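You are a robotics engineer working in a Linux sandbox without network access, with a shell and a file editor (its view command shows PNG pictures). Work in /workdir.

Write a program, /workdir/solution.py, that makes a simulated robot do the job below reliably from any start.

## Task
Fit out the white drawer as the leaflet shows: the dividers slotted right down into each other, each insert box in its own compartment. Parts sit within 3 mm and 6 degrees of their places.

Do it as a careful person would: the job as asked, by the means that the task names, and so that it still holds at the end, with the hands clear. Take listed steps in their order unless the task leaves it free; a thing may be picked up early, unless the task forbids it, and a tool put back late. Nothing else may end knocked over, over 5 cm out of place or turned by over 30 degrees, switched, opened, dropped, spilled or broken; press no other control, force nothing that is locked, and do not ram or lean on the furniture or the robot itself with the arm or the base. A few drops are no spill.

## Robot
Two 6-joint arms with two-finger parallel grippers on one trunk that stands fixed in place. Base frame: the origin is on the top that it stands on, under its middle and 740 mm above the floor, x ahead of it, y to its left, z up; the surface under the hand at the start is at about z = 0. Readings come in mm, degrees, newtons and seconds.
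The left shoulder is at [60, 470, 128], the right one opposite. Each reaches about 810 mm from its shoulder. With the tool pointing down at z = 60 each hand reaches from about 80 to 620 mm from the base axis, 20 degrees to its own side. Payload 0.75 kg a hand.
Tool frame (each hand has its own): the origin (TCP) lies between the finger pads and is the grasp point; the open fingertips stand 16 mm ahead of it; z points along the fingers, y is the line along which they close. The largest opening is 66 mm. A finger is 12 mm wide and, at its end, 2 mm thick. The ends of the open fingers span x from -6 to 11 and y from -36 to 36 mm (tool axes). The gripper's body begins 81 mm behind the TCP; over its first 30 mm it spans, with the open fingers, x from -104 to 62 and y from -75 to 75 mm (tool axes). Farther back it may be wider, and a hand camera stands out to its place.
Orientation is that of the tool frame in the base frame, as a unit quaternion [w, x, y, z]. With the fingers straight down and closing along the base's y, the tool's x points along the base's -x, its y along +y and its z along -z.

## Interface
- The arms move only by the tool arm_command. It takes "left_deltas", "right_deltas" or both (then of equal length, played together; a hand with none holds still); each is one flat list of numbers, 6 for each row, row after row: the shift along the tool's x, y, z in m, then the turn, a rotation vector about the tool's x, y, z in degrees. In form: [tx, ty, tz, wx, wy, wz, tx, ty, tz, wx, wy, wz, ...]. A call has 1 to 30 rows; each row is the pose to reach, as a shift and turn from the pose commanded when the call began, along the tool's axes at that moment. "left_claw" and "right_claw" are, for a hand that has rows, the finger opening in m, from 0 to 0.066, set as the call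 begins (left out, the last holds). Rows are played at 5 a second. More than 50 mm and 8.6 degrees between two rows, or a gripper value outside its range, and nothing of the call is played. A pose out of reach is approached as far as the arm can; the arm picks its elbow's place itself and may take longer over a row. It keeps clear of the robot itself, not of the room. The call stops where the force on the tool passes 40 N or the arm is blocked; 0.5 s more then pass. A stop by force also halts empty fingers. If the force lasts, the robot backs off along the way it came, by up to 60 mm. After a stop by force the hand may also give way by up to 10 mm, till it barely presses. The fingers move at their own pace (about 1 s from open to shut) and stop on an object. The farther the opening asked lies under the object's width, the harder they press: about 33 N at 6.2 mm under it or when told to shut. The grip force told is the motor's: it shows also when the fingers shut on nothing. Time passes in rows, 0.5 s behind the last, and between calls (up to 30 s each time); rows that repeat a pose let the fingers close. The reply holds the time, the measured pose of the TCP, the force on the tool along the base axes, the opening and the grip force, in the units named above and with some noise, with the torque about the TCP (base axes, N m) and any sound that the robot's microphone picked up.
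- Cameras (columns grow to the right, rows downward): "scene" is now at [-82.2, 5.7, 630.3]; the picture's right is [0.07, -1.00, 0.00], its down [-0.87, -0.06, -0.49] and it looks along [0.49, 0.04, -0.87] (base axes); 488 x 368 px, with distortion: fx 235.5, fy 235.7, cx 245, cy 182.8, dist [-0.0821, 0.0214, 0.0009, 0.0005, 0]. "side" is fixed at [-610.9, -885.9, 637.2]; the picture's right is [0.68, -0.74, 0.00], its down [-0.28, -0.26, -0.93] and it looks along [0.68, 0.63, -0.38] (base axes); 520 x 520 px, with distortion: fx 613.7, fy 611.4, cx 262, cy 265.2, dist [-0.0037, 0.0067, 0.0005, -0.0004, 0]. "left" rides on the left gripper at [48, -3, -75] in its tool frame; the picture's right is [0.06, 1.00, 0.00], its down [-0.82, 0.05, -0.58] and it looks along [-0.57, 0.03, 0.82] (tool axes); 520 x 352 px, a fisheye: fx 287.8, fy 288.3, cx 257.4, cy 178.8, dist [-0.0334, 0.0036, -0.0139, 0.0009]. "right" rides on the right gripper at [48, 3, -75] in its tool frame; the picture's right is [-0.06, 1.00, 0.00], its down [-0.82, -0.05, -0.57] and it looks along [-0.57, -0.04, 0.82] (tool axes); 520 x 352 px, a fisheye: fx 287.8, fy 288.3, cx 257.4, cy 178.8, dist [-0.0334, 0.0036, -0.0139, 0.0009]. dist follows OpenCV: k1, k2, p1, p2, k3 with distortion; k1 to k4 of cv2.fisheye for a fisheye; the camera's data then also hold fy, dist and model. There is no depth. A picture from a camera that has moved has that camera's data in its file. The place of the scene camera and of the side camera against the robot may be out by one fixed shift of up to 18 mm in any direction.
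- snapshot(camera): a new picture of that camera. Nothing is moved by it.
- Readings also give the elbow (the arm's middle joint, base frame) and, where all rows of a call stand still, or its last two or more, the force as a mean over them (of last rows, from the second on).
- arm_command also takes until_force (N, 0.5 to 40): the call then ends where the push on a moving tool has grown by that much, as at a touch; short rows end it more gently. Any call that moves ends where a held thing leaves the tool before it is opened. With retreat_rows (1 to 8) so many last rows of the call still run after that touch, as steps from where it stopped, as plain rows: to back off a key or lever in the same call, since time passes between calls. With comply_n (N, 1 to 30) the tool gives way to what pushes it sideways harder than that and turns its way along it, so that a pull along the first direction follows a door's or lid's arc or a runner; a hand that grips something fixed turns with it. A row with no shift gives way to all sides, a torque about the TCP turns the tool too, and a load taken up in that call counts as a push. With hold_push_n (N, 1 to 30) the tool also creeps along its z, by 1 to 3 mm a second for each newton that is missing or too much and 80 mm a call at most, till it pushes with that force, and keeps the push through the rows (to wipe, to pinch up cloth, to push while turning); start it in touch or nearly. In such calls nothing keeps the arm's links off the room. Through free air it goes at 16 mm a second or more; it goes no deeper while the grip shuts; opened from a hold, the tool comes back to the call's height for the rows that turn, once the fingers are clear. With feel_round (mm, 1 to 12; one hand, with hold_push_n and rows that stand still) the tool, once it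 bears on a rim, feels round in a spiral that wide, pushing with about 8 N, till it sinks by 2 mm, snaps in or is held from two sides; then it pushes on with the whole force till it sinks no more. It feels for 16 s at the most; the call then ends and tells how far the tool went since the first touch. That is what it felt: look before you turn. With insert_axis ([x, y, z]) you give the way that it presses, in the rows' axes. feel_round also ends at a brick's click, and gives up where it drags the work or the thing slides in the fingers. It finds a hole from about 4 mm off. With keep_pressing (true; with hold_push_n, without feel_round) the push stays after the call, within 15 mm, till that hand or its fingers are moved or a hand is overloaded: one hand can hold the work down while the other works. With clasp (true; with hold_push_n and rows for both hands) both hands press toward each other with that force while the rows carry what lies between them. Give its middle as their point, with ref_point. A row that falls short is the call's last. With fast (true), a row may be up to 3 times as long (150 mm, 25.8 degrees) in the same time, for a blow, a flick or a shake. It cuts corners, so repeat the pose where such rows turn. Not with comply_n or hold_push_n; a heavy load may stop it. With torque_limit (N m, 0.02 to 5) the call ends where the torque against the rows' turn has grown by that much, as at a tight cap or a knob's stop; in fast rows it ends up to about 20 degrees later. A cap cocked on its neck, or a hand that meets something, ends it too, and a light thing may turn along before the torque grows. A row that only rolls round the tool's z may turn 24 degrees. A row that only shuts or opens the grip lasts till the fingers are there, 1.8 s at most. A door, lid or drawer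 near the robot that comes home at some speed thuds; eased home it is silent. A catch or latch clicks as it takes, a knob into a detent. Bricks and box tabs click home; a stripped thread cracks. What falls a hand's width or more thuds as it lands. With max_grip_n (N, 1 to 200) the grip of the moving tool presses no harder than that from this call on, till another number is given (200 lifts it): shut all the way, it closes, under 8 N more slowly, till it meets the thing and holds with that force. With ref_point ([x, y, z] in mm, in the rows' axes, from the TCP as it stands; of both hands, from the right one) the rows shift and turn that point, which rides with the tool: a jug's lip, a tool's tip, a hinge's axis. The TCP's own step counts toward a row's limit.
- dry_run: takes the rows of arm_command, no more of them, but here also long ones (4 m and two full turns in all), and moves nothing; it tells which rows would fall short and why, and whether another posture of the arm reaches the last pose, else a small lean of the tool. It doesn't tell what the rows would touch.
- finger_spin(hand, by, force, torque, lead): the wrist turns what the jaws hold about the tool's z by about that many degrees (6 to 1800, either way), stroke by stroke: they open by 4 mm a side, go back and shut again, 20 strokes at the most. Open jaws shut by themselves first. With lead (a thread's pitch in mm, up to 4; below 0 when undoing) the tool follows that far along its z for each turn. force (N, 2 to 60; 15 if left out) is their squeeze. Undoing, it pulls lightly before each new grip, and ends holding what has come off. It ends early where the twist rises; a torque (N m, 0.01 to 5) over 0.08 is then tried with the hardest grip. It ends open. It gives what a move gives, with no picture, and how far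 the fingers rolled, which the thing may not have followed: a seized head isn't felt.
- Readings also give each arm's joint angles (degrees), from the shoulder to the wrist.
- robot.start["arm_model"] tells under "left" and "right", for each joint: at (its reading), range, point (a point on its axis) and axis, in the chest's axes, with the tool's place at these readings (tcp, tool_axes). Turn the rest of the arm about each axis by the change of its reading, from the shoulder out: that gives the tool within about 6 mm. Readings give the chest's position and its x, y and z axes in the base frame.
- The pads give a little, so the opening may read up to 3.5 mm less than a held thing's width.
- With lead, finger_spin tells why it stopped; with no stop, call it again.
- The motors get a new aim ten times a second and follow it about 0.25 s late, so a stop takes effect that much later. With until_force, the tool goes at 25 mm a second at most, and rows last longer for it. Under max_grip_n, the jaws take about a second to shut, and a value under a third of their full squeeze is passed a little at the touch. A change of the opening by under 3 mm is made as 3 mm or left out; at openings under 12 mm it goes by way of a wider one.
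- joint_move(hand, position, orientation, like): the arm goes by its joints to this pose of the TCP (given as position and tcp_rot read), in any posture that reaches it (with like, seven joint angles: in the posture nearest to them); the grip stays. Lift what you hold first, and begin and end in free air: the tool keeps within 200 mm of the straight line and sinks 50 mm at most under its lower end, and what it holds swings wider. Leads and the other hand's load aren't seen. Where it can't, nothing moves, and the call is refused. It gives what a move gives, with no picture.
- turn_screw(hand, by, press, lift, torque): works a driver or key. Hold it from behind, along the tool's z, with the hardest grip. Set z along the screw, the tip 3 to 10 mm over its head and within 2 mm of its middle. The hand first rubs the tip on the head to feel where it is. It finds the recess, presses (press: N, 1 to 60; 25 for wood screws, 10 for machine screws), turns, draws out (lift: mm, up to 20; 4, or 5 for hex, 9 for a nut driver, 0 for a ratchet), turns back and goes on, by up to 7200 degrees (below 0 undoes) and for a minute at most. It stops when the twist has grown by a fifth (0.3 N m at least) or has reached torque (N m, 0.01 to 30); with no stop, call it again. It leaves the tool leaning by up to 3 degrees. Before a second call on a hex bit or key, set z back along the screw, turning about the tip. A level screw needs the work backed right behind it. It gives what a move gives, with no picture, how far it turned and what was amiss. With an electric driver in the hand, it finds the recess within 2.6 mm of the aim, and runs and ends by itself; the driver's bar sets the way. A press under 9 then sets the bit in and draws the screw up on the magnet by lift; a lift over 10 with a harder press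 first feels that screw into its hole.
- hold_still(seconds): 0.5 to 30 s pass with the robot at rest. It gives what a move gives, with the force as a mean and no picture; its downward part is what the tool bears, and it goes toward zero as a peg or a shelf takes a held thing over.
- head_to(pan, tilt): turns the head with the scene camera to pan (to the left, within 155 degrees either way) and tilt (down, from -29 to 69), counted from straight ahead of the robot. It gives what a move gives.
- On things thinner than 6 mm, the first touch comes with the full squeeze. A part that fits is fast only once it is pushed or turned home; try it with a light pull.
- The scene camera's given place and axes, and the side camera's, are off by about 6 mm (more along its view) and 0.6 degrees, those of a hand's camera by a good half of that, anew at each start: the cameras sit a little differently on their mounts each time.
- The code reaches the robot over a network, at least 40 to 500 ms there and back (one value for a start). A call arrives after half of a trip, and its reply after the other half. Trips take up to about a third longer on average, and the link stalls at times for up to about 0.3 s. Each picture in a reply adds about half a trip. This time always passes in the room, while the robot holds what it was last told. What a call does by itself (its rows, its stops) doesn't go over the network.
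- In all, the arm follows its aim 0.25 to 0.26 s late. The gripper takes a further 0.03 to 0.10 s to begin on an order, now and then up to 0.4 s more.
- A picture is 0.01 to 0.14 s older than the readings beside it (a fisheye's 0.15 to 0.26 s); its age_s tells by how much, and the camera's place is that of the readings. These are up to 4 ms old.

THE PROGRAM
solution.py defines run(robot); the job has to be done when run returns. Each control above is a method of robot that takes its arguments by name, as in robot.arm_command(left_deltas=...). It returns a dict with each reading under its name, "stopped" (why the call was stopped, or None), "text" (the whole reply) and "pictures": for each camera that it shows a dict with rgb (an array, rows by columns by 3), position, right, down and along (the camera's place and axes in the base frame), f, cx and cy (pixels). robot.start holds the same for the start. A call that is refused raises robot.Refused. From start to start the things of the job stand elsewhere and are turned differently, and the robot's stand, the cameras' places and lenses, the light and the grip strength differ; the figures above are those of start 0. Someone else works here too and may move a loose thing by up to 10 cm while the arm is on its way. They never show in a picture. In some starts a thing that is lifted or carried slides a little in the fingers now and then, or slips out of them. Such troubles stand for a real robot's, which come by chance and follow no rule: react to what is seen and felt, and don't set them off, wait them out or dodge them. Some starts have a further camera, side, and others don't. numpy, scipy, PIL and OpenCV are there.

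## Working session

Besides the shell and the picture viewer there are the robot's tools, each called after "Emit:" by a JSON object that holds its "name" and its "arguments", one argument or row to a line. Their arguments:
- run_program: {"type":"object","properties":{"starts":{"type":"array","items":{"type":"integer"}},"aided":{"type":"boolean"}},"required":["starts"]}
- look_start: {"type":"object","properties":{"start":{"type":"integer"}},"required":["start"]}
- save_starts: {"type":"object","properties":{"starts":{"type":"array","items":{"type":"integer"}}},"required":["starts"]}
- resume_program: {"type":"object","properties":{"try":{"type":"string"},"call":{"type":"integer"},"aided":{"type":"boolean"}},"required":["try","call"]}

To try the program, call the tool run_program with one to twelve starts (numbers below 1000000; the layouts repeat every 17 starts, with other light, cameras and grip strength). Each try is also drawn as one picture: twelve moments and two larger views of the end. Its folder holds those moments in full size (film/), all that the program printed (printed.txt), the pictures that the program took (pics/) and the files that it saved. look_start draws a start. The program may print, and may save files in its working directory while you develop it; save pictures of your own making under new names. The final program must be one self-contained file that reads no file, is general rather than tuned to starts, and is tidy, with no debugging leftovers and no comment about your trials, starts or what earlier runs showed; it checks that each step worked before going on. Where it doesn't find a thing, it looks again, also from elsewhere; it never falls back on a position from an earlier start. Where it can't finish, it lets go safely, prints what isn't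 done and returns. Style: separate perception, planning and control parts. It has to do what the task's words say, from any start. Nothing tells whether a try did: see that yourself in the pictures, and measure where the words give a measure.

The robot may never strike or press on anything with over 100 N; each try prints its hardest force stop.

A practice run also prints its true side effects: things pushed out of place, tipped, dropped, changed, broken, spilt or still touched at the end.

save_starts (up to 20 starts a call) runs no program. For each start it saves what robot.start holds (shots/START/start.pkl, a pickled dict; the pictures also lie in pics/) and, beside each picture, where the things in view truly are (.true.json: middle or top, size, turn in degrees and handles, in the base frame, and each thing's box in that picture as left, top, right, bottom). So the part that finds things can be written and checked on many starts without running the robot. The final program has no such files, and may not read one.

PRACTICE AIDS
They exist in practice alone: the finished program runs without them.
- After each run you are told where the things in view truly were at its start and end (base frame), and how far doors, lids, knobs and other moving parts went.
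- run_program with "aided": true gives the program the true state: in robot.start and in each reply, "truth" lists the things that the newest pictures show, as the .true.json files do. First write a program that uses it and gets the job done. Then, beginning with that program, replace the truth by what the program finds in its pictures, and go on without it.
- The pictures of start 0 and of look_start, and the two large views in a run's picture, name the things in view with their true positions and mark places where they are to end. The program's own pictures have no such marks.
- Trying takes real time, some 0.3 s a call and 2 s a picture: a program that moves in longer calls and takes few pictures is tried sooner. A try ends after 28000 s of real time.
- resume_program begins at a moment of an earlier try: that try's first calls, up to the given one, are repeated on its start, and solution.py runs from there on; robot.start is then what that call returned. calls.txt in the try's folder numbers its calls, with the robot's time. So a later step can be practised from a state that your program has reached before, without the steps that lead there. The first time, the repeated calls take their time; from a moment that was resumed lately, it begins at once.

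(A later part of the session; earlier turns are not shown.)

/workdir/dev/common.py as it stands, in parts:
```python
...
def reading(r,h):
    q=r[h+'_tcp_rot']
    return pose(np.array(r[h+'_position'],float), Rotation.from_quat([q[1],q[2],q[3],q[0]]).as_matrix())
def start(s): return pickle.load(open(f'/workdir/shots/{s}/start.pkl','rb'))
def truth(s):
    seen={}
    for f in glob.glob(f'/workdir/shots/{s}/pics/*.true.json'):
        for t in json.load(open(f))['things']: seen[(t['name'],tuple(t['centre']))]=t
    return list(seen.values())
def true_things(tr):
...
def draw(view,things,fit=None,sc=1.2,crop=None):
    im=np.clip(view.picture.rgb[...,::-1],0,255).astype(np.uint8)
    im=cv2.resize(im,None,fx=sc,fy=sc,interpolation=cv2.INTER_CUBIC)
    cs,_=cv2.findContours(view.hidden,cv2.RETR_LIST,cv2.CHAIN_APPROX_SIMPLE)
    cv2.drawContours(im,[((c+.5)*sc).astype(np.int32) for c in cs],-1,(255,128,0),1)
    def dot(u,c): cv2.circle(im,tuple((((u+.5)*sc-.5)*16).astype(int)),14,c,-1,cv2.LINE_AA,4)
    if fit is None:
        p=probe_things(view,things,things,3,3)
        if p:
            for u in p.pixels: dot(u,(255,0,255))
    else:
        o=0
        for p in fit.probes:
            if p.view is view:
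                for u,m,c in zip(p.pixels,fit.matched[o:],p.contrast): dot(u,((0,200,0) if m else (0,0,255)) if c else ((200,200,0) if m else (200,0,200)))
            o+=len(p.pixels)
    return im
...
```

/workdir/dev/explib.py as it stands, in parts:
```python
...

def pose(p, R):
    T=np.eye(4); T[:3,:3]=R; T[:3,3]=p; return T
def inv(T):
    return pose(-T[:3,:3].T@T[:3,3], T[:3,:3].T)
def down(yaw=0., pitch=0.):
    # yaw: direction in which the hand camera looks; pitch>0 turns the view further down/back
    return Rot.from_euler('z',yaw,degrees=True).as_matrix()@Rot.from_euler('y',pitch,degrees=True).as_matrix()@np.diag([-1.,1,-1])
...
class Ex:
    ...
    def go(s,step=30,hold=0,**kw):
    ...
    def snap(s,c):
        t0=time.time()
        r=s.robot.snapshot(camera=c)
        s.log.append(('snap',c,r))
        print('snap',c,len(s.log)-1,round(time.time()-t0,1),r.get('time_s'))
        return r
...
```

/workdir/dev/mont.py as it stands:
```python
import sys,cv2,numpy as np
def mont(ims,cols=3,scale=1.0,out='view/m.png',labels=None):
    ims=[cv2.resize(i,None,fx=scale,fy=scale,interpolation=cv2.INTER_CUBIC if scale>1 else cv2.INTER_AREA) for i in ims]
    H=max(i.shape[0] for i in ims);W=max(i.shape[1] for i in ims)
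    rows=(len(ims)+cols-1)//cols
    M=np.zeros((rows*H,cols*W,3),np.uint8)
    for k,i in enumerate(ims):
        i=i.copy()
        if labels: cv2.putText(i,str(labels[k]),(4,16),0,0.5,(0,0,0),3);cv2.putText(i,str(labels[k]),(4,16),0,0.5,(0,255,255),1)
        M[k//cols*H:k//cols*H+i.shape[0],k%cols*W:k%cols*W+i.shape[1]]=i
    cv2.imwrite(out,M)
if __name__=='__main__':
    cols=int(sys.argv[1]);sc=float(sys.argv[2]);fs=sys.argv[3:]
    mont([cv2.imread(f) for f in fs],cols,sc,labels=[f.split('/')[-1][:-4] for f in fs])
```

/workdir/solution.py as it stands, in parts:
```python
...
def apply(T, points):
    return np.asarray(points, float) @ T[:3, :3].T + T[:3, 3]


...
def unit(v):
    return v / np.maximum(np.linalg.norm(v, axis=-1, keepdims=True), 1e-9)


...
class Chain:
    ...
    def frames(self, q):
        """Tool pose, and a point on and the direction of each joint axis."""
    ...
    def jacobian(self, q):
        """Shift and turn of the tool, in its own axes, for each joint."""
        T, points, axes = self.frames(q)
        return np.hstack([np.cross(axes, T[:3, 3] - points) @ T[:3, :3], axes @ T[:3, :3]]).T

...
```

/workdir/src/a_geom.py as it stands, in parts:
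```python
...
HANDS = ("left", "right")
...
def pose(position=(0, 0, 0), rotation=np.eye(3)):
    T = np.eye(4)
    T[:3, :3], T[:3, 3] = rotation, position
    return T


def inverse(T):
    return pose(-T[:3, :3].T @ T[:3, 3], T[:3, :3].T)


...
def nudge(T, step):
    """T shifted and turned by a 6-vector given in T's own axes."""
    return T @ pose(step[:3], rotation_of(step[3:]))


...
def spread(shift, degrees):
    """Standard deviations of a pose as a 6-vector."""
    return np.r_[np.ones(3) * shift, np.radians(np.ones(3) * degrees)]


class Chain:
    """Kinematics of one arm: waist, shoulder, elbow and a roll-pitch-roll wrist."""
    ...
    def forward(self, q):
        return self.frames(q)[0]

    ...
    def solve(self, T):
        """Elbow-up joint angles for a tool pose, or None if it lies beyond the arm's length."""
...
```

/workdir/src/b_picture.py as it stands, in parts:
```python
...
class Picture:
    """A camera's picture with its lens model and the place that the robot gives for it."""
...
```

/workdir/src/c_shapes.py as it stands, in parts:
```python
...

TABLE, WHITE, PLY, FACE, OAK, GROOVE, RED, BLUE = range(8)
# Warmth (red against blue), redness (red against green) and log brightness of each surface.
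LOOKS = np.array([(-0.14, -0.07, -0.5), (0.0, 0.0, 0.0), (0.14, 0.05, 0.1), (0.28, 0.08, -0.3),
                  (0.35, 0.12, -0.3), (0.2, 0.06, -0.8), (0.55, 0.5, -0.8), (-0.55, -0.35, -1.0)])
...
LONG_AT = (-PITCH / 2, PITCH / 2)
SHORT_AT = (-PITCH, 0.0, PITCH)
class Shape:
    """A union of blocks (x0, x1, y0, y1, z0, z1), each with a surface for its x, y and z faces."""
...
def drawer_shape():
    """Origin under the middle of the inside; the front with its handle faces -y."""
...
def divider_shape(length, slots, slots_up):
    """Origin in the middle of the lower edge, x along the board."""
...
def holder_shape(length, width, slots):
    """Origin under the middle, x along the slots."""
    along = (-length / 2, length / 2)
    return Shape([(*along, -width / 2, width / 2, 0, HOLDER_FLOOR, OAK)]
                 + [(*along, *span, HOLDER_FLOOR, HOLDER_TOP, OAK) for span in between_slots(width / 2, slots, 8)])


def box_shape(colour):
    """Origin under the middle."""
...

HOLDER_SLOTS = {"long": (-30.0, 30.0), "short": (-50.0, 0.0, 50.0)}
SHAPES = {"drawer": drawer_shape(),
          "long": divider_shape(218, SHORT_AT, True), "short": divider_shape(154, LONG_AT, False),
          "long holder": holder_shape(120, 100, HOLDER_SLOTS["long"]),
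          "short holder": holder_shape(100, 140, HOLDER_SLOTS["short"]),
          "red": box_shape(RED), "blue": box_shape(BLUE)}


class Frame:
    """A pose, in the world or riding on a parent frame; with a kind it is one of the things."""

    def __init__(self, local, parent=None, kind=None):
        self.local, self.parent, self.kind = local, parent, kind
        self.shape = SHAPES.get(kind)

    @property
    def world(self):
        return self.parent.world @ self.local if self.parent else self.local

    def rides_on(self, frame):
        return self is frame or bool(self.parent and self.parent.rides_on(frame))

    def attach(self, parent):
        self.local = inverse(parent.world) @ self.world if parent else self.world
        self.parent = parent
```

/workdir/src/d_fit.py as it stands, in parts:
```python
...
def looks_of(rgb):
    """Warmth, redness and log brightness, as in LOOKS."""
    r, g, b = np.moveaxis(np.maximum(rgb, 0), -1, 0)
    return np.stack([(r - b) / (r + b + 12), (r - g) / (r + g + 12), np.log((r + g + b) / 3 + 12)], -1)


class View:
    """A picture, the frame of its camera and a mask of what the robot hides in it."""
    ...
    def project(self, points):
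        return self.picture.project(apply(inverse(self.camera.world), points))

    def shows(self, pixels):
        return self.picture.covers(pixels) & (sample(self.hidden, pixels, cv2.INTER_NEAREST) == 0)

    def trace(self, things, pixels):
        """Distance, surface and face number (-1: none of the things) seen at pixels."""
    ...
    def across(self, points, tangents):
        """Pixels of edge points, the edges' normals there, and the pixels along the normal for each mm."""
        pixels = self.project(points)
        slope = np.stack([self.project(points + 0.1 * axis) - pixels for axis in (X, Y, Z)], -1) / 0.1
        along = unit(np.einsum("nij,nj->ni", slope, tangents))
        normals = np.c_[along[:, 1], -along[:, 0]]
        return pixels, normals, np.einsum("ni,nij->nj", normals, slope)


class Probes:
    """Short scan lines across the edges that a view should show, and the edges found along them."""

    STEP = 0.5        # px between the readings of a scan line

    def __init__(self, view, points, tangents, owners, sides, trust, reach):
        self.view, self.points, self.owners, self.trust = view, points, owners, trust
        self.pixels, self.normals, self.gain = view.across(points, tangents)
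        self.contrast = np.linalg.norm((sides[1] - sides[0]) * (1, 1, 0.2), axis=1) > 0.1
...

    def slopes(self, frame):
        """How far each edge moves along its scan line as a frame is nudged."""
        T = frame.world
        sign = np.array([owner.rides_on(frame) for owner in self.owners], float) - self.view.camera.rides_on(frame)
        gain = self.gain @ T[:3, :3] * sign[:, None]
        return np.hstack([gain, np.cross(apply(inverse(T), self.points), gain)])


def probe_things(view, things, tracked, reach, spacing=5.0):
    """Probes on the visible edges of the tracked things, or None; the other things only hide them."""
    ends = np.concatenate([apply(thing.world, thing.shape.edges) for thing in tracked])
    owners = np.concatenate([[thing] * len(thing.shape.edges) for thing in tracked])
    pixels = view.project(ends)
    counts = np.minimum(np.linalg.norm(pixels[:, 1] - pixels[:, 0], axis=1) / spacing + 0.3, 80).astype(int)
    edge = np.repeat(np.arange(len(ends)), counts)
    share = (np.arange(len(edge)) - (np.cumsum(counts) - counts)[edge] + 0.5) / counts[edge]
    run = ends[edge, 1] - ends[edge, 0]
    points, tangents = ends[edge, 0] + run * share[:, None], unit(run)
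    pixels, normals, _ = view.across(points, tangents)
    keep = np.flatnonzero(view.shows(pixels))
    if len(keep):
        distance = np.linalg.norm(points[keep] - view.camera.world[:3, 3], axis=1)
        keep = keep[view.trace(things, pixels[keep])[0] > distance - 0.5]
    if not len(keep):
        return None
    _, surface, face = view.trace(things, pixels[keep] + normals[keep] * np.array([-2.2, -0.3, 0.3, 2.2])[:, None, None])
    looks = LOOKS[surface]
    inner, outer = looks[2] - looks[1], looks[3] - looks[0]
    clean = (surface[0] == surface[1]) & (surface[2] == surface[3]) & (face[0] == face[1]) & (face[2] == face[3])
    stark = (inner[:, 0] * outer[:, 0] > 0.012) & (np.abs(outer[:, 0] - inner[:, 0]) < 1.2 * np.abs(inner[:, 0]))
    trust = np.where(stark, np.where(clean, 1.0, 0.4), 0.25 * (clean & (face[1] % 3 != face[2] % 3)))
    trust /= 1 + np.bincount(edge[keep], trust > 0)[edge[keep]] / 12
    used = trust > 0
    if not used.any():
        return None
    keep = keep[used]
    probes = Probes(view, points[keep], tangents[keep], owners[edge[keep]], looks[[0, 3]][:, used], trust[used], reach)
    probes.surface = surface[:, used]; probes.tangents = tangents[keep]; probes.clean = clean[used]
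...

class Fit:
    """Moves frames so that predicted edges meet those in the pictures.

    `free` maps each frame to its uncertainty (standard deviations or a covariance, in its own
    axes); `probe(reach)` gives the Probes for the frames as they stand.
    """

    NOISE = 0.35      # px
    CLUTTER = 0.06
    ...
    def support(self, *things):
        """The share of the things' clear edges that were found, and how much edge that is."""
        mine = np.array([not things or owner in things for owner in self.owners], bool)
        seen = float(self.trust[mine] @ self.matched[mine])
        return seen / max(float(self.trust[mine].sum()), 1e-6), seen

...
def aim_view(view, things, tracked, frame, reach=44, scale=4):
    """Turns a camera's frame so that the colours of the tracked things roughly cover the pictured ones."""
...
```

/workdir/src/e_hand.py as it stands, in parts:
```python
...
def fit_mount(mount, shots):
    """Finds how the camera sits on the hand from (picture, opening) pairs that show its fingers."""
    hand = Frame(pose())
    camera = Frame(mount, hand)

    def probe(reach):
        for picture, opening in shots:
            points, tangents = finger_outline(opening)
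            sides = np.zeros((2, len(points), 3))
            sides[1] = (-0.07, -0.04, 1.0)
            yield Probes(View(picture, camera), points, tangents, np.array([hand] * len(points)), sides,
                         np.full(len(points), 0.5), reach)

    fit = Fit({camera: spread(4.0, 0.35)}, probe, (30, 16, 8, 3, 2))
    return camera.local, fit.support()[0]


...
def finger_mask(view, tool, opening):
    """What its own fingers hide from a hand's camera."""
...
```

```bash
cd /workdir; python3 - <<'E'
s=open('src/c_shapes.py').read()
a=s.index("LOOKS = ");b=s.index("\nPITCH")
s=s[:a]+'''LOOKS = np.array([(-0.08, -0.035, -0.4), (0.0, 0.0, 0.0), (0.115, 0.04, 0.15), (0.24, 0.085, -0.25),
                  (0.29, 0.11, -0.2), (0.14, 0.05, -0.7), (0.45, 0.4, -0.8), (-0.38, -0.22, -0.9)])
'''+s[b:]
open('src/c_shapes.py','w').write(s)
E
sed -i 's/outer\[:, 0\] > 0.012/outer[:, 0] > 0.01/' src/d_fit.py
cat > dev/t8.py <<'E'
exec(open('dev/common.py').read())
M0,g,m=pickle.load(open('dev/mounts.pkl','rb'))
S=pickle.load(open('dev/sweep.pkl','rb'));d=start(0)
things=true_things(truth(0));tr=[t for t in things if t.kind=='drawer']
for i,h in enumerate(HANDS):
    M=nudge(M0[h],m[i]);ch=Chain(d['arm_model'][h],np.round(d['chest position']));E=pose();Q=[];Qr=[]
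    for k,s in enumerate(S[h]):
        R=reading(s[1],h);hand=Frame(R@E);v=View(Picture(s[2]),Frame(M,hand));v.hidden=finger_mask(v,hand.local,s[1][h+'_width'])
        if k==0: aim_view(v,things,tr,hand);f=Fit({hand:spread(8,3)},lambda r:[probe_things(v,things,tr,r)],(14,10,4,3))
        f=Fit({hand:spread(3,1)},lambda r:[probe_things(v,things,tr,r)],(7,3))
        E=inverse(R)@hand.local;Q.append(np.degrees(ch.solve(hand.local)));Qr.append(np.array(s[1][h+'_joint angles'])[Chain.JOINTS])
        if k<8: print(h,k,Qr[-1],Q[-1]-Qr[-1],hand.local[:3,3]-R[:3,3],np.array(f.support()))
    Q=np.array(Q);Qr=np.array(Qr)
    for j in range(6):
        sl=slice(7+24*j,8+24*(j+1));D=(Q-Qr)[sl]
        print(h,j,'read',Qr[sl,j]-Qr[sl,j][0]);print('   true-read',D[:,j]-D[0,j],'others sd',D.std(0))
E
python3 dev/t8.py
```

```text
left 0 [ 65.5  15.5  80.5  -0.4  84.2 -29.7] [-0.25  0.26 -0.48  0.16 -0.25  3.49] [ 2.69 -1.85  1.01] [ 0.97 93.43]
left 1 [ 65.6  15.5  80.5  -0.4  84.  -29.7] [-0.35  0.3  -0.55  0.19 -0.19  3.48] [ 2.72 -1.7   0.81] [ 0.98 89.67]
left 2 [ 65.6  15.5  80.5  -0.4  84.1 -29.7] [-0.29  0.29 -0.54  0.22 -0.15  3.45] [ 3.04 -1.84  0.91] [ 0.98 87.29]
left 3 [ 65.6  15.5  80.5  -0.4  83.9 -29.7] [-0.3   0.34 -0.6   0.23 -0.11  3.44] [ 2.9  -1.7   0.82] [ 0.98 83.64]
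left 4 [ 65.6  15.5  80.5  -0.4  84.  -29.7] [-0.2   0.24 -0.45  0.1  -0.24  3.58] [ 2.47 -1.71  0.77] [ 0.98 80.12]
left 5 [ 65.6  15.6  80.5  -0.4  84.1 -29.7] [-0.34  0.24 -0.5   0.26 -0.15  3.31] [ 3.11 -1.75  0.98] [ 0.98 75.45]
left 6 [ 65.7  15.6  80.5  -0.4  84.1 -29.7] [-0.46  0.32 -0.64  0.31 -0.1   3.35] [ 3.2  -1.92  1.03] [ 0.96 69.29]
left 7 [ 65.7  15.6  80.5  -0.4  84.1 -29.7] [-0.53  0.24 -0.51  0.37 -0.22  3.18] [ 3.4  -1.57  0.99] [ 0.98 64.71]
left 0 read [ 0.   0.1  0.5  0.9  1.1  1.5  1.8  1.8  1.8  1.5  1.3  1.   0.6  0.3 -0.1 -0.4 -0.8 -1.2 -1.5 -1.5 -1.5 -1.3 -0.9 -0.6 -0.3]
   true-read [0.   0.25 0.12 0.16 0.09 0.05 0.04 0.07 0.08 0.07 0.02 0.   0.07 0.02 0.26 0.04 0.11 0.15 0.32 0.1  0.04 0.24 0.18 0.2  0.25] others sd [0.09 0.08 0.12 0.1  0.11 0.11]
left 1 read [ 0.   0.1  0.8  0.8  1.2  1.4  2.1  2.1  2.1  2.1  2.1  1.8  1.4  1.3  0.7  0.3 -0.1 -0.4 -0.4 -0.5 -0.5 -0.5 -0.5 -0.2 -0.2]
   true-read [ 0.    0.08  0.14  0.09  0.02  0.18  0.16  0.19  0.05  0.22  0.19  0.17  0.2   0.12  0.09  0.12  0.17 -0.13 -0.08 -0.01 -0.08  0.07 -0.16 -0.07  0.01] others sd [0.07 0.11 0.17 0.09 0.16 0.08]
left 2 read [ 0.   0.   0.1  1.   1.   1.3  1.4  1.4  1.4  1.3  1.   0.9  0.6 -0.2 -0.4 -0.8 -1.  -1.6 -1.9 -1.9 -1.9 -1.7 -1.2 -0.8 -0.4]
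   true-read [ 0.   -0.01 -0.22 -0.23 -0.06 -0.03 -0.06 -0.1  -0.12  0.32 -0.3  -0.21 -0.25 -0.19  0.    0.25  0.11  0.43  0.28  0.07 -0.06 -0.06 -0.02  0.21  0.03] others sd [0.08 0.12 0.19 0.11 0.15 0.08]
left 3 read [ 0.   0.1  0.8  1.   1.7  2.   2.7  2.6  2.1  1.4  0.9  0.2  0.2 -0.5 -1.2 -1.7 -2.3 -2.3 -2.8 -2.8 -2.3 -1.9 -1.2 -1.  -0.3]
   true-read [ 0.    0.07  0.07  0.09  0.01  0.06 -0.09  0.02 -0.16 -0.03 -0.11 -0.23 -0.23  0.   -0.05  0.05  0.17  0.04  0.16  0.12 -0.21  0.11 -0.14  0.08 -0.07] others sd [0.09 0.09 0.15 0.12 0.11 0.08]
left 4 read [ 0.   0.   0.2  0.9  1.2  2.1  2.6  2.2  1.8  1.4  0.9  0.7  0.  -0.2 -1.  -1.3 -1.8 -2.5 -3.1 -2.9 -2.3 -2.  -1.3 -0.5 -0.4]
   true-read [ 0.   -0.23 -0.04  0.03 -0.11 -0.02 -0.18 -0.14 -0.15 -0.12 -0.25 -0.07 -0.01  0.07 -0.18 -0.05 -0.04 -0.04 -0.12 -0.2  -0.18 -0.1  -0.06 -0.24  0.03] others sd [0.08 0.07 0.11 0.11 0.09 0.09]
left 5 read [ 0.   0.5  0.5  1.   1.6  2.1  2.6  2.6  2.4  1.8  1.2  0.6  0.1  0.1 -0.6 -1.2 -1.8 -2.5 -2.5 -2.5 -2.5 -1.5 -1.2 -0.8 -0.5]
   true-read [0.   0.27 0.07 0.22 0.17 0.07 0.4  0.24 0.27 0.22 0.06 0.11 0.18 0.15 0.12 0.04 0.14 0.14 0.17 0.24 0.15 0.1  0.24 0.07 0.09] others sd [0.06 0.07 0.11 0.09 0.1  0.09]
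right 0 [ 67.7  24.1  67.2  -0.4  88.8 -15.8] [ 0.69  0.56 -0.79 -2.14 -0.4   2.13] [ 3.09  4.29 -0.38] [ 1.   83.08]
right 1 [ 67.7  24.1  67.2  -0.4  89.1 -15.8] [ 0.65  0.51 -0.71 -2.08 -0.53  2.09] [ 3.26  3.95 -0.41] [ 0.99 78.64]
right 2 [ 67.7  24.1  67.2  -0.3  89.  -15.9] [ 0.62  0.53 -0.74 -1.99 -0.43  2.12] [ 3.35  3.94 -0.45] [ 0.99 76.86]
right 3 [ 67.7  24.1  67.2  -0.4  88.9 -16. ] [ 0.65  0.51 -0.7  -2.02 -0.52  2.19] [ 3.33  3.93 -0.4 ] [ 0.98 73.83]
right 4 [ 67.7  24.1  67.1  -0.4  89.2 -16. ] [ 0.58  0.6  -0.73 -1.92 -0.49  2.11] [ 3.64  3.85 -0.52] [ 1.   70.25]
right 5 [ 67.7  24.2  67.1  -0.2  89.  -16. ] [ 0.59  0.54 -0.79 -1.99 -0.37  1.99] [ 3.4   3.92 -0.56] [ 1.   64.35]
right 6 [ 67.7  24.1  67.1  -0.3  88.5 -16. ] [ 0.48  0.6  -0.73 -1.83 -0.44  1.89] [ 3.85  3.65 -0.23] [ 1.   58.36]
right 7 [ 67.7  24.1  67.1  -0.3  88.5 -16. ] [ 0.49  0.6  -0.73 -1.85 -0.44  1.88] [ 3.71  3.68 -0.26] [ 1.   53.09]
right 0 read [ 0.   0.3  0.7  0.9  1.2  1.7  1.9  1.9  1.9  1.5  1.   0.8  0.3  0.  -0.2 -0.6 -1.  -1.4 -1.6 -1.6 -1.3 -1.2 -0.7 -0.6 -0.1]
   true-read [ 0.    0.04 -0.07 -0.04 -0.06  0.   -0.03 -0.05 -0.05 -0.06 -0.09 -0.1  -0.03  0.05  0.    0.09  0.12  0.    0.01  0.03  0.04 -0.02 -0.01  0.11  0.05] others sd [0.06 0.06 0.11 0.08 0.09 0.08]
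right 1 read [ 0.   0.   0.2  0.6  1.   1.   1.5  1.5  1.5  1.5  1.5  1.4  1.1  0.8  0.8  0.1 -0.1 -0.4 -0.8 -0.8 -0.8 -0.8 -0.8 -0.8 -0.3]
   true-read [ 0.   -0.04 -0.02 -0.04 -0.04 -0.09 -0.09 -0.05 -0.09 -0.07 -0.13 -0.12 -0.07 -0.05 -0.09 -0.04 -0.08 -0.09 -0.06 -0.14 -0.12 -0.02 -0.04 -0.07 -0.12] others sd [0.06 0.04 0.06 0.08 0.05 0.04]
right 2 read [ 0.   0.1  0.9  0.9  1.1  1.6  1.9  1.9  1.5  1.1  0.8  0.4  0.1 -0.1 -0.2 -1.  -1.3 -1.6 -2.3 -2.2 -1.6 -1.4 -0.9 -0.9 -0.3]
   true-read [ 0.   -0.03  0.02 -0.09  0.14 -0.06  0.02 -0.21 -0.11 -0.05  0.07  0.02 -0.33 -0.22 -0.05  0.02 -0.18 -0.35 -0.2  -0.37 -0.38 -0.47 -0.43 -0.37 -0.13] others sd [0.08 0.1  0.17 0.08 0.12 0.09]
right 3 read [ 0.   0.4  0.9  1.5  2.   2.3  2.9  2.9  2.3  1.9  1.   0.6  0.3 -0.2 -0.8 -1.2 -1.7 -2.3 -2.8 -2.7 -1.9 -1.7 -1.1 -0.4 -0.2]
   true-read [ 0.   -0.04  0.02  0.01  0.12  0.05  0.   -0.02  0.03  0.05  0.1   0.09 -0.05 -0.12 -0.    0.01 -0.21 -0.04 -0.16 -0.04 -0.09 -0.14 -0.15  0.04 -0.07] others sd [0.06 0.06 0.1  0.08 0.07 0.05]
right 4 read [ 0.   0.2  0.8  0.9  1.6  2.1  2.8  2.4  1.7  1.4  0.8  0.4  0.2 -0.7 -1.1 -1.6 -1.9 -2.8 -3.  -2.7 -2.3 -2.3 -1.3 -0.5 -0.2]
   true-read [ 0.    0.01 -0.18 -0.16 -0.09 -0.04 -0.01  0.04  0.06 -0.06 -0.08  0.04 -0.01 -0.01  0.08  0.17  0.1   0.13  0.21  0.2   0.21  0.21  0.13 -0.09 -0.27] others sd [0.07 0.11 0.17 0.09 0.13 0.08]
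right 5 read [ 0.   0.2  0.5  1.4  1.6  1.7  2.4  2.4  2.1  2.1  1.3  0.7  0.7  0.1 -0.6 -1.3 -1.9 -1.9 -2.5 -2.5 -2.3 -2.  -1.5 -0.8 -0.5]
   true-read [ 0.   -0.01  0.02 -0.05 -0.01  0.03 -0.01 -0.05  0.02 -0.03  0.01  0.   -0.01 -0.03  0.02  0.04  0.02 -0.01  0.07  0.08  0.09  0.14  0.07  0.03  0.02] others sd [0.05 0.09 0.15 0.07 0.12 0.04]
```

```bash
cd /workdir; cat > dev/e3.py <<'E'
def run(robot):
    np.set_printoptions(suppress=True,precision=2,linewidth=220)
    e=Ex(robot)
    d=robot.start
    ch={h:Chain(d['arm_model'][h],np.round(d['chest position'])) for h in HANDS}
    T={'left':pose([240,140,150],down(-90)),'right':pose([240,-140,150],down(0))}
    e.go(**T)
    out={}
    def rec(name,r):
        for h in HANDS: out.setdefault((name,h),[]).append(np.r_[r[h+'_position'],np.array(r[h+'_joint angles'])[Chain.JOINTS],r[h+'_ft_force'],r[h+'_ft_torque']])
    for i in range(20): rec('hold',robot.hold_still(seconds=0.5))
    for i in range(20): rec('zero1',e.go(**T))
    for i in range(12): rec('zero6',e.go(**T,hold=5))
    for i in range(12): rec('other',e.go(left=T['left']))
    for i in range(15):
        e.go(**{h:pose([0,0,30])@T[h] for h in HANDS}); rec('repeat',e.go(**T,step=10))
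    for i in range(15):
        e.go(**{h:pose([0,0,30])@T[h] for h in HANDS}); rec('repeatslow',e.go(**T,step=3,hold=3))
    for i in range(40):
        rec('fine',e.go(**{h:ch[h].forward(ch[h].solve(T[h])+np.radians(0.07*(i+1))*np.array([-1,-1,-1,1,1,1])) for h in HANDS}))
    pickle.dump(out,open('out.pkl','wb'))
    print(robot.hold_still(seconds=1)['text'])
    print(e.go(**T,hold=4)['text'])
E
cat src/a_geom.py dev/explib.py dev/e3.py | sed 's/^def pose(p, R):/def pose_(p, R):/' > solution.py; sed -i 's/^            print(.go.*$/            pass/; s/^        print(.snap.*$//' solution.py
```

```text
(no output)
```

Emit:
{"name": "run_program", "arguments": {
  "starts": [0],
  "aided": true
}}

```text
start 0: the program ran to its end; ended at 200 s after 167 calls; force stops 0; side effects: none; picture: runs/004_start0/film.png
truly, at the start (base frame, mm): white drawer middle [232.0, 21.0, 31.0], turned -96.0 degrees; long divider middle [242.0, 324.0, 29.0], turned -66.0 degrees; long divider middle [296.0, 348.0, 29.0], turned -66.0 degrees; short divider middle [154.0, -259.0, 29.0], turned -75.0 degrees; short divider middle [202.0, -246.0, 29.0], turned -75.0 degrees; short divider middle [251.0, -233.0, 29.0], turned -75.0 degrees; red insert box middle [451.0, 290.0, 30.0], turned 143.0 degrees; red insert box middle [340.0, -191.0, 30.0], turned -115.0 degrees; blue insert box middle [516.0, -387.0, 30.0], turned 123.0 degrees; blue insert box middle [394.0, 210.0, 30.0], turned 0.0 degrees; wide slotted holder middle [202.0, -246.0, 11.0], turned -75.0 degrees; short slotted holder middle [269.0, 336.0, 11.0], turned -66.0 degrees; leaflet middle [549.0, 0.0, 133.0], turned -90.0 degrees
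truly, at the end (base frame, mm): white drawer middle [232.0, 21.0, 31.0], turned -96.0 degrees; long divider middle [242.0, 324.0, 29.0], turned -66.0 degrees; long divider middle [296.0, 348.0, 29.0], turned -66.0 degrees; short divider middle [154.0, -259.0, 29.0], turned -75.0 degrees; short divider middle [202.0, -246.0, 29.0], turned -75.0 degrees; short divider middle [251.0, -233.0, 29.0], turned -75.0 degrees; red insert box middle [451.0, 290.0, 30.0], turned 143.0 degrees; red insert box middle [340.0, -191.0, 30.0], turned -115.0 degrees; blue insert box middle [516.0, -387.0, 30.0], turned 123.0 degrees; blue insert box middle [394.0, 210.0, 30.0], turned 0.0 degrees; wide slotted holder middle [202.0, -246.0, 11.0], turned -75.0 degrees; short slotted holder middle [269.0, 336.0, 11.0], turned -66.0 degrees; leaflet middle [549.0, 0.0, 133.0], turned -90.0 degrees
time_s: 198.2
left_position: [246.1, 142.7, 174.9]
left_tcp_rot: [0.006, 0.673, 0.739, -0.023]
left_ft_force: [-0.4, 0.2, -1.2]
left_mean force: [-0.33, 0.34, -1.98]
left_ft_torque: [-0.04, -0.03, -0.03]
left_width: 65.9
left_grasp_force: 0.1
left_joint angles: [59.2, 3.1, 0.0, 96.5, 2.4, 79.0, -25.9]
left_elbow: [99.1, 405.0, 424.0]
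right_position: [246.4, -143.0, 174.8]
right_tcp_rot: [-0.013, 0.05, 0.998, 0.022]
right_ft_force: [-0.1, -0.5, -1.8]
right_mean force: [-0.19, -0.3, -1.79]
right_ft_torque: [0.03, -0.07, 0.03]
right_width: 65.9
right_grasp_force: 0.2
right_joint angles: [59.0, 3.1, 0.0, 96.6, 2.5, 78.9, 64.3]
right_elbow: [99.1, -405.1, 424.0]
chest position: [-0.1, -0.2, 128.0]
chest axes: [[1.0, 0.0, 0.0], [0.0, 1.0, 0.0], [0.0, 0.0, 1.0]]
head pan, tilt: [4.2, 60.4]
time_s: 200.0
left_position: [242.2, 138.5, 154.1]
left_tcp_rot: [0.005, 0.703, 0.711, -0.002]
left_ft_force: [0.5, -0.2, 0.7]
left_mean force: [0.13, -0.22, 1.36]
left_ft_torque: [0.05, 0.07, 0.04]
left_width: 65.9
left_grasp_force: 0.1
left_joint angles: [61.2, 4.7, 0.0, 98.5, 0.0, 76.2, -28.1]
left_elbow: [100.0, 395.9, 422.0]
right_position: [243.3, -139.5, 151.5]
right_tcp_rot: [0.003, 0.006, 1.0, 0.003]
right_ft_force: [0.9, 1.1, 1.1]
right_mean force: [0.46, 0.69, 1.19]
right_ft_torque: [0.02, 0.04, -0.01]
right_width: 65.9
right_grasp_force: 0.0
right_joint angles: [61.0, 4.9, 0.0, 98.7, 0.0, 76.0, 61.6]
right_elbow: [101.1, -396.1, 421.7]
left joints allow a turn about the tool's z of: [140.0, -200.0]
right joints allow a turn about the tool's z of: [110.0, -230.0]
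chest position: [-0.1, -0.2, 128.0]
chest axes: [[1.0, 0.0, 0.0], [0.0, 1.0, 0.0], [0.0, 0.0, 1.0]]
head pan, tilt: [4.2, 60.4]
```

```bash
cd /workdir; python3 - <<'E'
import pickle,numpy as np
np.set_printoptions(suppress=True,precision=2,linewidth=220)
o=pickle.load(open('runs/004_start0/out.pkl','rb'))
for k,v in o.items():
    v=np.array(v)
    if k[0]!='fine': print(k,v.mean(0)[:3],'sd',v.std(0))
    if k[0] in('hold','zero1'): print('    ',v[:,7])
    if k[0]=='fine':
        for j in range(6): print(k,j,(np.diff(v[:,3+j])*10).round().astype(int))
E
grep -i "mean\|force" runs/004_start0/printed.txt
```

```text
('hold', 'left') [243.1 141.  149.3] sd [0.   0.   0.   0.   0.   0.   0.   0.   0.   0.44 0.38 0.44 0.02 0.02 0.02]
     [75.9 75.9 75.9 75.9 75.9 75.9 75.9 75.9 75.9 75.9 75.9 75.9 75.9 75.9 75.9 75.9 75.9 75.9 75.9 75.9]
('hold', 'right') [ 242.  -139.   147.6] sd [0.   0.   0.   0.   0.02 0.   0.   0.   0.   0.41 0.57 0.46 0.02 0.02 0.02]
     [76.4 76.4 76.4 76.4 76.4 76.4 76.4 76.4 76.4 76.4 76.4 76.4 76.4 76.4 76.4 76.4 76.4 76.4 76.4 76.4]
('zero1', 'left') [243.02 141.   149.3 ] sd [0.04 0.   0.   0.   0.   0.   0.   0.   0.   0.53 0.47 0.49 0.02 0.02 0.02]
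     [75.9 75.9 75.9 75.9 75.9 75.9 75.9 75.9 75.9 75.9 75.9 75.9 75.9 75.9 75.9 75.9 75.9 75.9 75.9 75.9]
('zero1', 'right') [ 241.95 -139.    147.6 ] sd [0.05 0.   0.   0.   0.   0.   0.   0.   0.   0.49 0.39 0.37 0.01 0.02 0.03]
     [76.4 76.4 76.4 76.4 76.4 76.4 76.4 76.4 76.4 76.4 76.4 76.4 76.4 76.4 76.4 76.4 76.4 76.4 76.4 76.4]
('zero6', 'left') [243.  141.  149.3] sd [0.   0.   0.   0.   0.   0.   0.   0.   0.   0.71 0.4  0.5  0.03 0.02 0.01]
('zero6', 'right') [ 241.9 -139.   147.6] sd [0.   0.   0.   0.   0.   0.   0.05 0.   0.   0.27 0.62 0.45 0.01 0.02 0.02]
('other', 'left') [243.18 140.91 148.84] sd [0.06 0.03 0.14 0.   0.   0.   0.   0.   0.   0.37 0.5  0.35 0.02 0.02 0.02]
('other', 'right') [ 241.9 -139.   147.6] sd [0.   0.   0.   0.   0.   0.   0.   0.   0.   0.46 0.44 0.35 0.02 0.02 0.03]
('repeat', 'left') [241.97 139.72 155.07] sd [0.59 0.62 0.52 0.08 0.06 0.11 0.   0.1  0.09 0.52 0.45 0.53 0.03 0.02 0.03]
('repeat', 'right') [ 241.14 -139.38  154.79] sd [0.34 0.42 0.49 0.03 0.09 0.12 0.   0.09 0.03 0.59 0.63 0.49 0.02 0.02 0.02]
('repeatslow', 'left') [241.64 139.67 154.65] sd [0.17 0.38 0.41 0.   0.07 0.08 0.   0.08 0.   0.57 0.41 0.58 0.02 0.02 0.03]
('repeatslow', 'right') [ 240.81 -139.36  154.71] sd [0.31 0.47 0.51 0.   0.08 0.14 0.   0.07 0.   0.41 0.5  0.59 0.02 0.02 0.02]
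('fine', 'left') 0 [ 0  0  0  0  0  0  0  0  0 -1  0 -3 -1  0  0  0 -1 -1  0  0 -3 -1  0  0  0  0 -4  0  0  0 -1 -1  0 -1 -3  0  0  0  0]
('fine', 'left') 1 [ 0  0  0  0  0  0  0  0  0  0  0  0  0 -1  0  0 -2  0  0  0  0  0 -1 -1  0 -1 -1 -1  0  0 -3  0  0  0 -2  0  0  0  0]
('fine', 'left') 2 [ 0  0  0  0  0  0  0  0  0  0  0  0  0  0 -1 -2  0 -2  0  0 -2 -3  0  0  0  0 -2  0  0 -3  0  0  0  0  0 -2 -2 -2 -1]
('fine', 'left') 3 [1 0 3 0 0 0 0 0 0 0 2 2 2 1 0 0 1 1 0 0 3 0 1 0 0 0 4 0 0 0 1 0 0 0 5 0 0 0 0]
('fine', 'left') 4 [ 2  0  0  0  1  2  0  0  0  2  1  0  0  1  1  3 -3  2  0  0  4  3 -3 -1  2  1  1  1  2  1 -2 -1  1  2  0  2  2  2  0]
('fine', 'left') 5 [0 0 0 0 0 5 0 0 0 3 1 0 0 0 0 0 3 0 0 0 1 0 2 1 0 0 0 0 3 0 2 0 0 0 0 0 0 5 0]
('fine', 'right') 0 [ 0  0  0  0 -3  0  0 -2  0  0 -1  0 -1  0 -1  0 -1  0 -1  0  0 -1  0  0 -2 -1  0 -3  0  0 -2  0  0 -2  0 -1 -1  0 -1]
('fine', 'right') 1 [ 0  0  0  0  0  0  0  0  0  0  0  0  0  0  0  0  0  0 -1  0 -1 -1 -2  0  0 -2  0  0 -2  0  0  0  0 -4  0  0  0  0  0]
('fine', 'right') 2 [ 0  0  0  0  0  0  0  0 -1  0 -1  0 -2  0 -1 -2  0  0 -3  0  0 -1  0  0 -2  0  0 -2  0  0 -2  0  0  0  0 -1 -2 -2 -1]
('fine', 'right') 3 [ 0  0  0  0  3  0  0  3  0  0  2  0  0  2  0  0  2  0  0  2 -1  3  0  0  1  1  0  2  0  0  2  0  0  1  0  1  1  0  1]
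('fine', 'right') 4 [-2  0  2  0 -1  0  2  2  2  1 -1  0  2  0  1  1  2  0  2  0 -1  1  1  0  1  0  0  2  1  0  2  1  0 -2  0  1  3  1  1]
('fine', 'right') 5 [0 0 0 0 1 0 0 1 0 0 3 0 0 3 0 0 3 0 0 3 0 0 4 0 0 1 0 0 0 0 1 0 0 2 0 3 0 0 2]
left_ft_force: [-0.4, 0.2, -1.2]
left_mean force: [-0.33, 0.34, -1.98]
left_grasp_force: 0.1
right_ft_force: [-0.1, -0.5, -1.8]
right_mean force: [-0.19, -0.3, -1.79]
right_grasp_force: 0.2
left_ft_force: [0.5, -0.2, 0.7]
left_mean force: [0.13, -0.22, 1.36]
left_grasp_force: 0.1
right_ft_force: [0.9, 1.1, 1.1]
right_mean force: [0.46, 0.69, 1.19]
right_grasp_force: 0.0
```

```bash
cd /workdir; python3 - <<'E'
s=open('src/c_shapes.py').read()
s=s[:s.index("HOLDER_SLOTS = {")]+'''HOLDER_SLOTS = {"long": (-30.0, 30.0), "short": (-50.0, 0.0, 50.0)}
SHEET_WIDTH, SHEET_HEIGHT, SHEET_LEAN = 420.0, 297.0, 30.0
SHAPES = {"drawer": drawer_shape(),
          "long": divider_shape(218, SHORT_AT, True), "short": divider_shape(154, LONG_AT, False),
          "long holder": holder_shape(120, 100, HOLDER_SLOTS["long"]),
          "short holder": holder_shape(100, 140, HOLDER_SLOTS["short"]),
          "red": box_shape(RED), "blue": box_shape(BLUE),
          "leaflet": Shape([(-SHEET_WIDTH / 2, SHEET_WIDTH / 2, 0, 1, 0, SHEET_HEIGHT, PAPER)])}
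DIVIDERS, BOXES = ("long", "short"), ("red", "blue")


class Frame:
    """A pose, in the world or riding on a parent frame; with a kind it is one of the things."""

    def __init__(self, local, parent=None, kind=None):
        self.local, self.parent, self.kind = local, parent, kind

    @property
    def shape(self):
        return SHAPES[self.kind]

    @property
    def world(self):
        return self.parent.world @ self.local if self.parent else self.local

    def rides_on(self, frame):
        return self is frame or bool(self.parent and self.parent.rides_on(frame))

    def attach(self, parent):
        self.local = inverse(parent.world) @ self.world if parent else self.world
        self.parent = parent

    def basis(self):
        """The nudge that each of the frame's six unknowns causes."""
        return np.eye(6)

    def correct(self, step):
        self.local = nudge(self.local, step)


class Hand(Frame):
    """Where a tool truly is: the motors' angles plus their errors, which are its unknowns."""

    def __init__(self, chain):
        super().__init__(pose())
        self.chain, self.motors, self.error, self.opening = chain, np.zeros(6), np.zeros(6), 0.0

    @property
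    def joints(self):
        return self.motors + self.error

    def basis(self):
        return self.chain.jacobian(self.joints)

    def correct(self, step):
        self.error = self.error + step
        self.local = self.chain.forward(self.joints)
'''
s=s.replace("RED, BLUE = range(8)","RED, BLUE, PAPER = range(9)").replace("(-0.38, -0.22, -0.9)])","(-0.38, -0.22, -0.9), (0.02, 0.0, 0.3)])")
open('src/c_shapes.py','w').write(s)

s=open('src/d_fit.py').read()
s=s[:s.index("    def slopes(self, frame):")].rstrip()+"\n\n\n"+s[s.index("def probe_things"):s.index("class Fit:")]
s=s.replace('''class Probes:''','''    def slopes(self, frame, points, gain, owners):
        """How far the owners' points move in the picture (by gain) with each unknown of a frame."""
        T = frame.world
        rides = {owner: owner.rides_on(frame) - self.camera.rides_on(frame) for owner in set(owners)}
        gain = gain @ T[:3, :3] * np.array([rides[owner] for owner in owners])[:, None]
        return np.hstack([gain, np.cross(apply(inverse(T), points), gain)]) @ frame.basis()

    def match_colours(self, things, tracked, reach, scale):
        """Slides the drawn colours of the tracked things over the picture: best likeness and its shift."""
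        size = self.picture.size // scale
        pixels = (np.stack(np.meshgrid(*map(np.arange, size)), -1) + 0.5) * scale - 0.5
        corners = self.project(np.vstack([apply(thing.world, thing.shape.corners) for thing in tracked])) / scale
        margin = 4 + 0.1 * np.ptp(corners, axis=0)
        (left, top), (right, bottom) = np.clip([corners.min(0) - margin, corners.max(0) + margin], 0, size).astype(int)
        if min(right - left, bottom - top) < 3:
            return 0.0, np.zeros(2)
        _, surface, face = self.trace(things, pixels[top:bottom, left:right])
        mine = np.isin(face // 3, [things.index(thing) for thing in tracked]).astype(np.uint8)
        region = cv2.dilate(mine, np.ones((7, 7), np.uint8)).astype(np.float32)
        seen = looks_of(cv2.resize(self.picture.rgb, tuple(size), interpolation=cv2.INTER_AREA))
        pad = reach // scale
        window = np.s_[top:bottom + 2 * pad, left:right + 2 * pad]
        shown = np.pad(self.shows(pixels).astype(np.float32), pad)[window]

        def total(a, b):
            return cv2.matchTemplate(np.float32(shown * a), np.float32(region * b), cv2.TM_CCORR)

        count = total(1, 1) + 1
        both = seen_only = drawn_only = 0
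        for channel, weight in enumerate((1.0, 1.0, 0.2)):
            a = np.pad(seen[..., channel] - np.median(seen[..., channel]), pad)[window] * weight
            b = LOOKS[surface, channel] * weight
            sum_a, sum_b = total(a, 1), total(1, b)
            both = both + total(a, b) - sum_a * sum_b / count
            seen_only = seen_only + total(a * a, 1) - sum_a ** 2 / count
            drawn_only = drawn_only + total(1, b * b) - sum_b ** 2 / count
        score = both / (np.sqrt(np.maximum(seen_only * drawn_only, 0)) * 0.8 + 0.2 * drawn_only + 0.05)
        score *= (count / count.max()) ** 0.15
        return score.max(), (np.array(np.unravel_index(score.argmax(), score.shape))[::-1] - pad) * scale


class Probes:''').replace("normals, slope)\n\n\n    def slopes","normals, slope)\n\n    def slopes")
s+='''class Belief:
    """The joint uncertainty of all frames: of the things, the hands and the scene camera."""

    def __init__(self):
        self.frames, self.covariance = [], np.zeros((0, 0))

    def span(self, frames):
        return np.concatenate([6 * self.frames.index(frame) + np.arange(6) for frame in frames])

    def doubt(self, *frames):
        return self.covariance[np.ix_(self.span(frames), self.span(frames))]

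    def loosen(self, frame, deviations, about=pose()):
        """Adds uncertainty, given in the axes of a pose `about` within the frame."""
        R, lever = about[:3, :3], np.cross(about[:3, 3], about[:3, :3].T).T
        moves = np.block([[R, lever], [np.zeros((3, 3)), R]]) * deviations
        self.covariance[np.ix_(self.span([frame]), self.span([frame]))] += moves @ moves.T

    def reset(self, frame, deviations, about=pose()):
        if frame not in self.frames:
            self.frames.append(frame)
            self.covariance = np.pad(self.covariance, (0, 6))
        self.covariance[self.span([frame])] = self.covariance[:, self.span([frame])] = 0
        self.loosen(frame, deviations, about)

    def save(self):
        return self.covariance.copy(), [(frame, dict(vars(frame))) for frame in self.frames]

    def restore(self, saved):
        self.covariance, self.frames = saved[0].copy(), [frame for frame, _ in saved[1]]
        for frame, state in saved[1]:
            vars(frame).update(state)

    def fit(self, views, things, tracked, reaches, slide=0):
        """Fits the tracked things in the views and passes what that tells on to all other frames.

        With `slide` (px), the things' colours are first slid onto those in each picture.
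        """
        riders = list(tracked) + [view.camera for view in views]
        involved = [frame for frame in self.frames if any(rider.rides_on(frame) for rider in riders)]
        fit = Fit(involved, self.doubt(*involved))
        for view in views if slide else ():
            fit.slide(view, tracked[0], view.match_colours(things, tracked, slide, 4 if slide > 20 else 2)[1])
        fit.run(lambda reach: [probe_things(view, things, tracked, reach) for view in views], reaches)
        gain = np.linalg.solve(fit.prior, self.covariance[self.span(involved)]).T
        for frame, step in zip(self.frames, (gain @ fit.moved).reshape(-1, 6)):
            if frame not in involved:
                frame.correct(step)
        self.covariance = self.covariance - gain @ (fit.prior - fit.covariance) @ gain.T
        self.covariance = (self.covariance + self.covariance.T) / 2
        return fit


class Fit:
    """Corrects frames, within their prior covariance, so that predicted edges meet pictured ones."""

    NOISE = 0.35      # px
    CLUTTER = 0.06    # an edge of less quality than this counts as not found

    def __init__(self, frames, prior):
        self.frames, self.prior, self.covariance = frames, prior, prior
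        self.moved, self.score, self.probes = np.zeros(len(prior)), 0.0, []
        self.owners = self.matched = self.trust = np.zeros(0)

    def slide(self, view, thing, shift):
        """The likeliest correction that shifts a thing so in a picture."""
        middle = np.tile(apply(thing.world, thing.shape.extent.mean(0)), (2, 1))
        gain = np.stack([view.project(middle[0] + axis) - view.project(middle[0]) for axis in (X, Y, Z)], -1)
        J = np.hstack([view.slopes(frame, middle, gain, [thing, thing]) for frame in self.frames])
        self._correct(self.prior @ J.T @ np.linalg.solve(J @ self.prior @ J.T + 2 * np.eye(2), shift))

    def run(self, probe, reaches):
        """`probe(reach)` gives the Probes for the frames as they stand."""
        for reach in reaches:
            self.probes = [p for p in probe(reach) if p]
            if self.probes:
                self._improve(reach)
        return self

    def support(self, *things):
        """The share of the things' clear edges that was found; 0 if hardly any is in view."""
        trust = self.trust * np.array([not things or owner in things for owner in self.owners], bool)
        return float(trust @ self.matched) / (trust.sum() + 0.5)

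    def _correct(self, step):
        self.moved = self.moved + step
        for frame, part in zip(self.frames, step.reshape(-1, 6)):
            frame.correct(part)

    def _improve(self, reach):
        J = np.block([[p.view.slopes(frame, p.points, p.gain, p.owners) for frame in self.frames] for p in self.probes])
        quality, found, trust, contrast, self.owners = (np.concatenate([getattr(p, name) for p in self.probes])
                                                        for name in ("quality", "found", "trust", "contrast", "owners"))
        stiffness = np.linalg.inv(self.prior)
        best = np.argsort(-quality, 1)[:, :max(3, int(reach * 0.6))]
        quality, found = np.take_along_axis(quality, best, 1), np.take_along_axis(found, best, 1)

        def settle(step, widths):
            for width in widths:
                pull = quality * np.exp(-0.5 * np.minimum(((found - (J @ step)[:, None]) / width) ** 2, 60))
                match, pull = pull.max(1), pull ** 2
                aim = (pull * found).sum(1) / np.maximum(pull.sum(1), 1e-30)
                weight = trust * match / (match + 2 * self.CLUTTER) / max(self.NOISE, width / 2) ** 2
                information = J.T * weight @ J + stiffness
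                step = np.linalg.solve(information, J.T @ (weight * aim) - stiffness @ self.moved)
            total = step + self.moved
            return trust @ np.log1p(match / self.CLUTTER) - 0.5 * total @ stiffness @ total, step, information, match

        results = [settle(np.zeros(len(self.prior)), np.geomspace(reach / 2, 0.7, 10))]
        if reach > 5:
            results += [settle(step, np.geomspace(2.5, 0.7, 7)) for step in self._guesses(J, quality, found, trust, reach)]
        self.score, step, information, match = max(results, key=lambda result: result[0])
        self.covariance = np.linalg.inv(information)
        self.matched, self.trust = match > self.CLUTTER, trust * contrast
        self._correct(step)

    def _guesses(self, J, quality, found, trust, reach):
        """The most promising of many steps drawn from the frames' uncertainty."""
        draws = np.random.default_rng(0).standard_normal((100 * reach, len(J.T))) @ np.linalg.cholesky(self.prior).T
        shifts = draws @ J.T
        scale = min(1.0, 0.55 * reach / max(shifts.std(), 1e-6))
        grid = np.arange(-reach - 6, reach + 7)
        table = (quality[..., None] * np.exp(-0.5 * ((found[..., None] - grid) / 2.0) ** 2)).max(1)
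        cells = np.clip(np.rint(shifts * scale - grid[0]).astype(int), 0, len(grid) - 1)
        scores = np.log1p(table / (3 * self.CLUTTER))[np.arange(len(J)), cells] @ trust
        return draws[np.argsort(-scores)[:reach]] * scale
'''
s=s.replace("def probe_things(view, things, tracked, reach, spacing=5.0):","def probe_things(view, things, tracked, reach):").replace("    pixels = view.project(ends)\n","    pixels, spacing = view.project(ends), 5.0 if view.picture.fisheye else 3.0\n")
open('src/d_fit.py','w').write(s)
s=open('src/e_hand.py').read()
s=s.replace('''Fit({camera: spread(4.0, 0.35)}, probe, (30, 16, 8, 3, 2))
    return camera.local, fit.support()[0]''','''Fit([camera], np.diag(spread(4.0, 0.35) ** 2)).run(probe, (30, 16, 8, 3, 2))
    return camera.local, fit.support()''')
s+='''

def beads(a, b, radius, count):
    """A row of spheres (x, y, z, radius) from a to b."""
    return np.c_[np.linspace(a, b, count), np.full(count, radius)]


FINGER_BALLS = np.vstack([beads((0, 1, 15.5), (-23, 7, -50), 1, 9), beads((8, 1, 15.5), (17, 6, -33), 1, 7),
                          beads((8, 1, 15.5), (18, 21, -30), 1, 7), beads((0, 1, 15.5), (-21, 26, -45), 1, 9),
                          beads((17, 12, -49), (17, 22, -49), 11, 2), beads((-15, 17, -66), (8, 17, -66), 16, 2)])
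GRIPPER_BALLS = [np.vstack([beads((x, -60, -97), (x, 60, -97), 18, 7) for x in (-14, 14)]),
                 np.vstack([beads((-40, y, -101), (-86, y, -101), 21, 3) for y in (-12, 12)]),
                 beads((52, 0, -81), (34, 0, -98), 16, 2), beads((0, 0, -130), (0, 0, -200), 42, 3)]


def gripper_balls(opening):
    """Spheres round the fingers and the gripper, in convex groups, in the tool frame."""
    finger = FINGER_BALLS + (0, opening / 2, 0, 0)
    return [finger, finger * (1, -1, 1, 1)] + GRIPPER_BALLS


def arm_balls(chain, joints, opening):
    """The same in the world, with the forearm, the upper arm and the arm's foot."""
    T, (shoulder, _, elbow, wrist, _, _), _ = chain.frames(joints)
    return ([np.c_[apply(T, group[:, :3]), group[:, 3]] for group in gripper_balls(opening)]
            + [beads(elbow, wrist, 42, 7), beads(shoulder, elbow, 45, 7)])


def ball_mask(view, groups):
    """What groups of spheres hide from a camera."""
    mask = np.zeros(view.hidden.shape, np.uint8)
    C = view.camera.world
    ring = np.c_[np.cos(np.arange(8) * np.pi / 4), np.sin(np.arange(8) * np.pi / 4)]
    for group in groups:
        sight = group[:, :3] - C[:3, 3]
        ahead = unit(sight) @ C[:3, 2] > 0.2
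        if ahead.any():
            radii = 2 + 1.1 * view.picture.focal[0] * group[ahead, 3] / np.linalg.norm(sight[ahead], axis=1)
            rim = view.project(group[ahead, :3])[:, None] + radii[:, None, None] * ring
            cv2.fillConvexPoly(mask, cv2.convexHull(np.rint(rim).astype(np.int32).reshape(-1, 2)), 1)
    return mask
'''
open('src/e_hand.py','w').write(s)
s=open('dev/common.py').read().replace("things,3,3)","things,3)")
open('dev/common.py','w').write(s)
E
cat > dev/e4.py <<'E'
def run(robot):
    e=Ex(robot)
    e.go(left=pose([250,400,260],down(-20)),right=pose([250,-400,260],down(20)),step=40)
    e.snap('scene')
    e.save()
E
cat dev/explib.py dev/e4.py > solution.py
```

```text
(no output)
```

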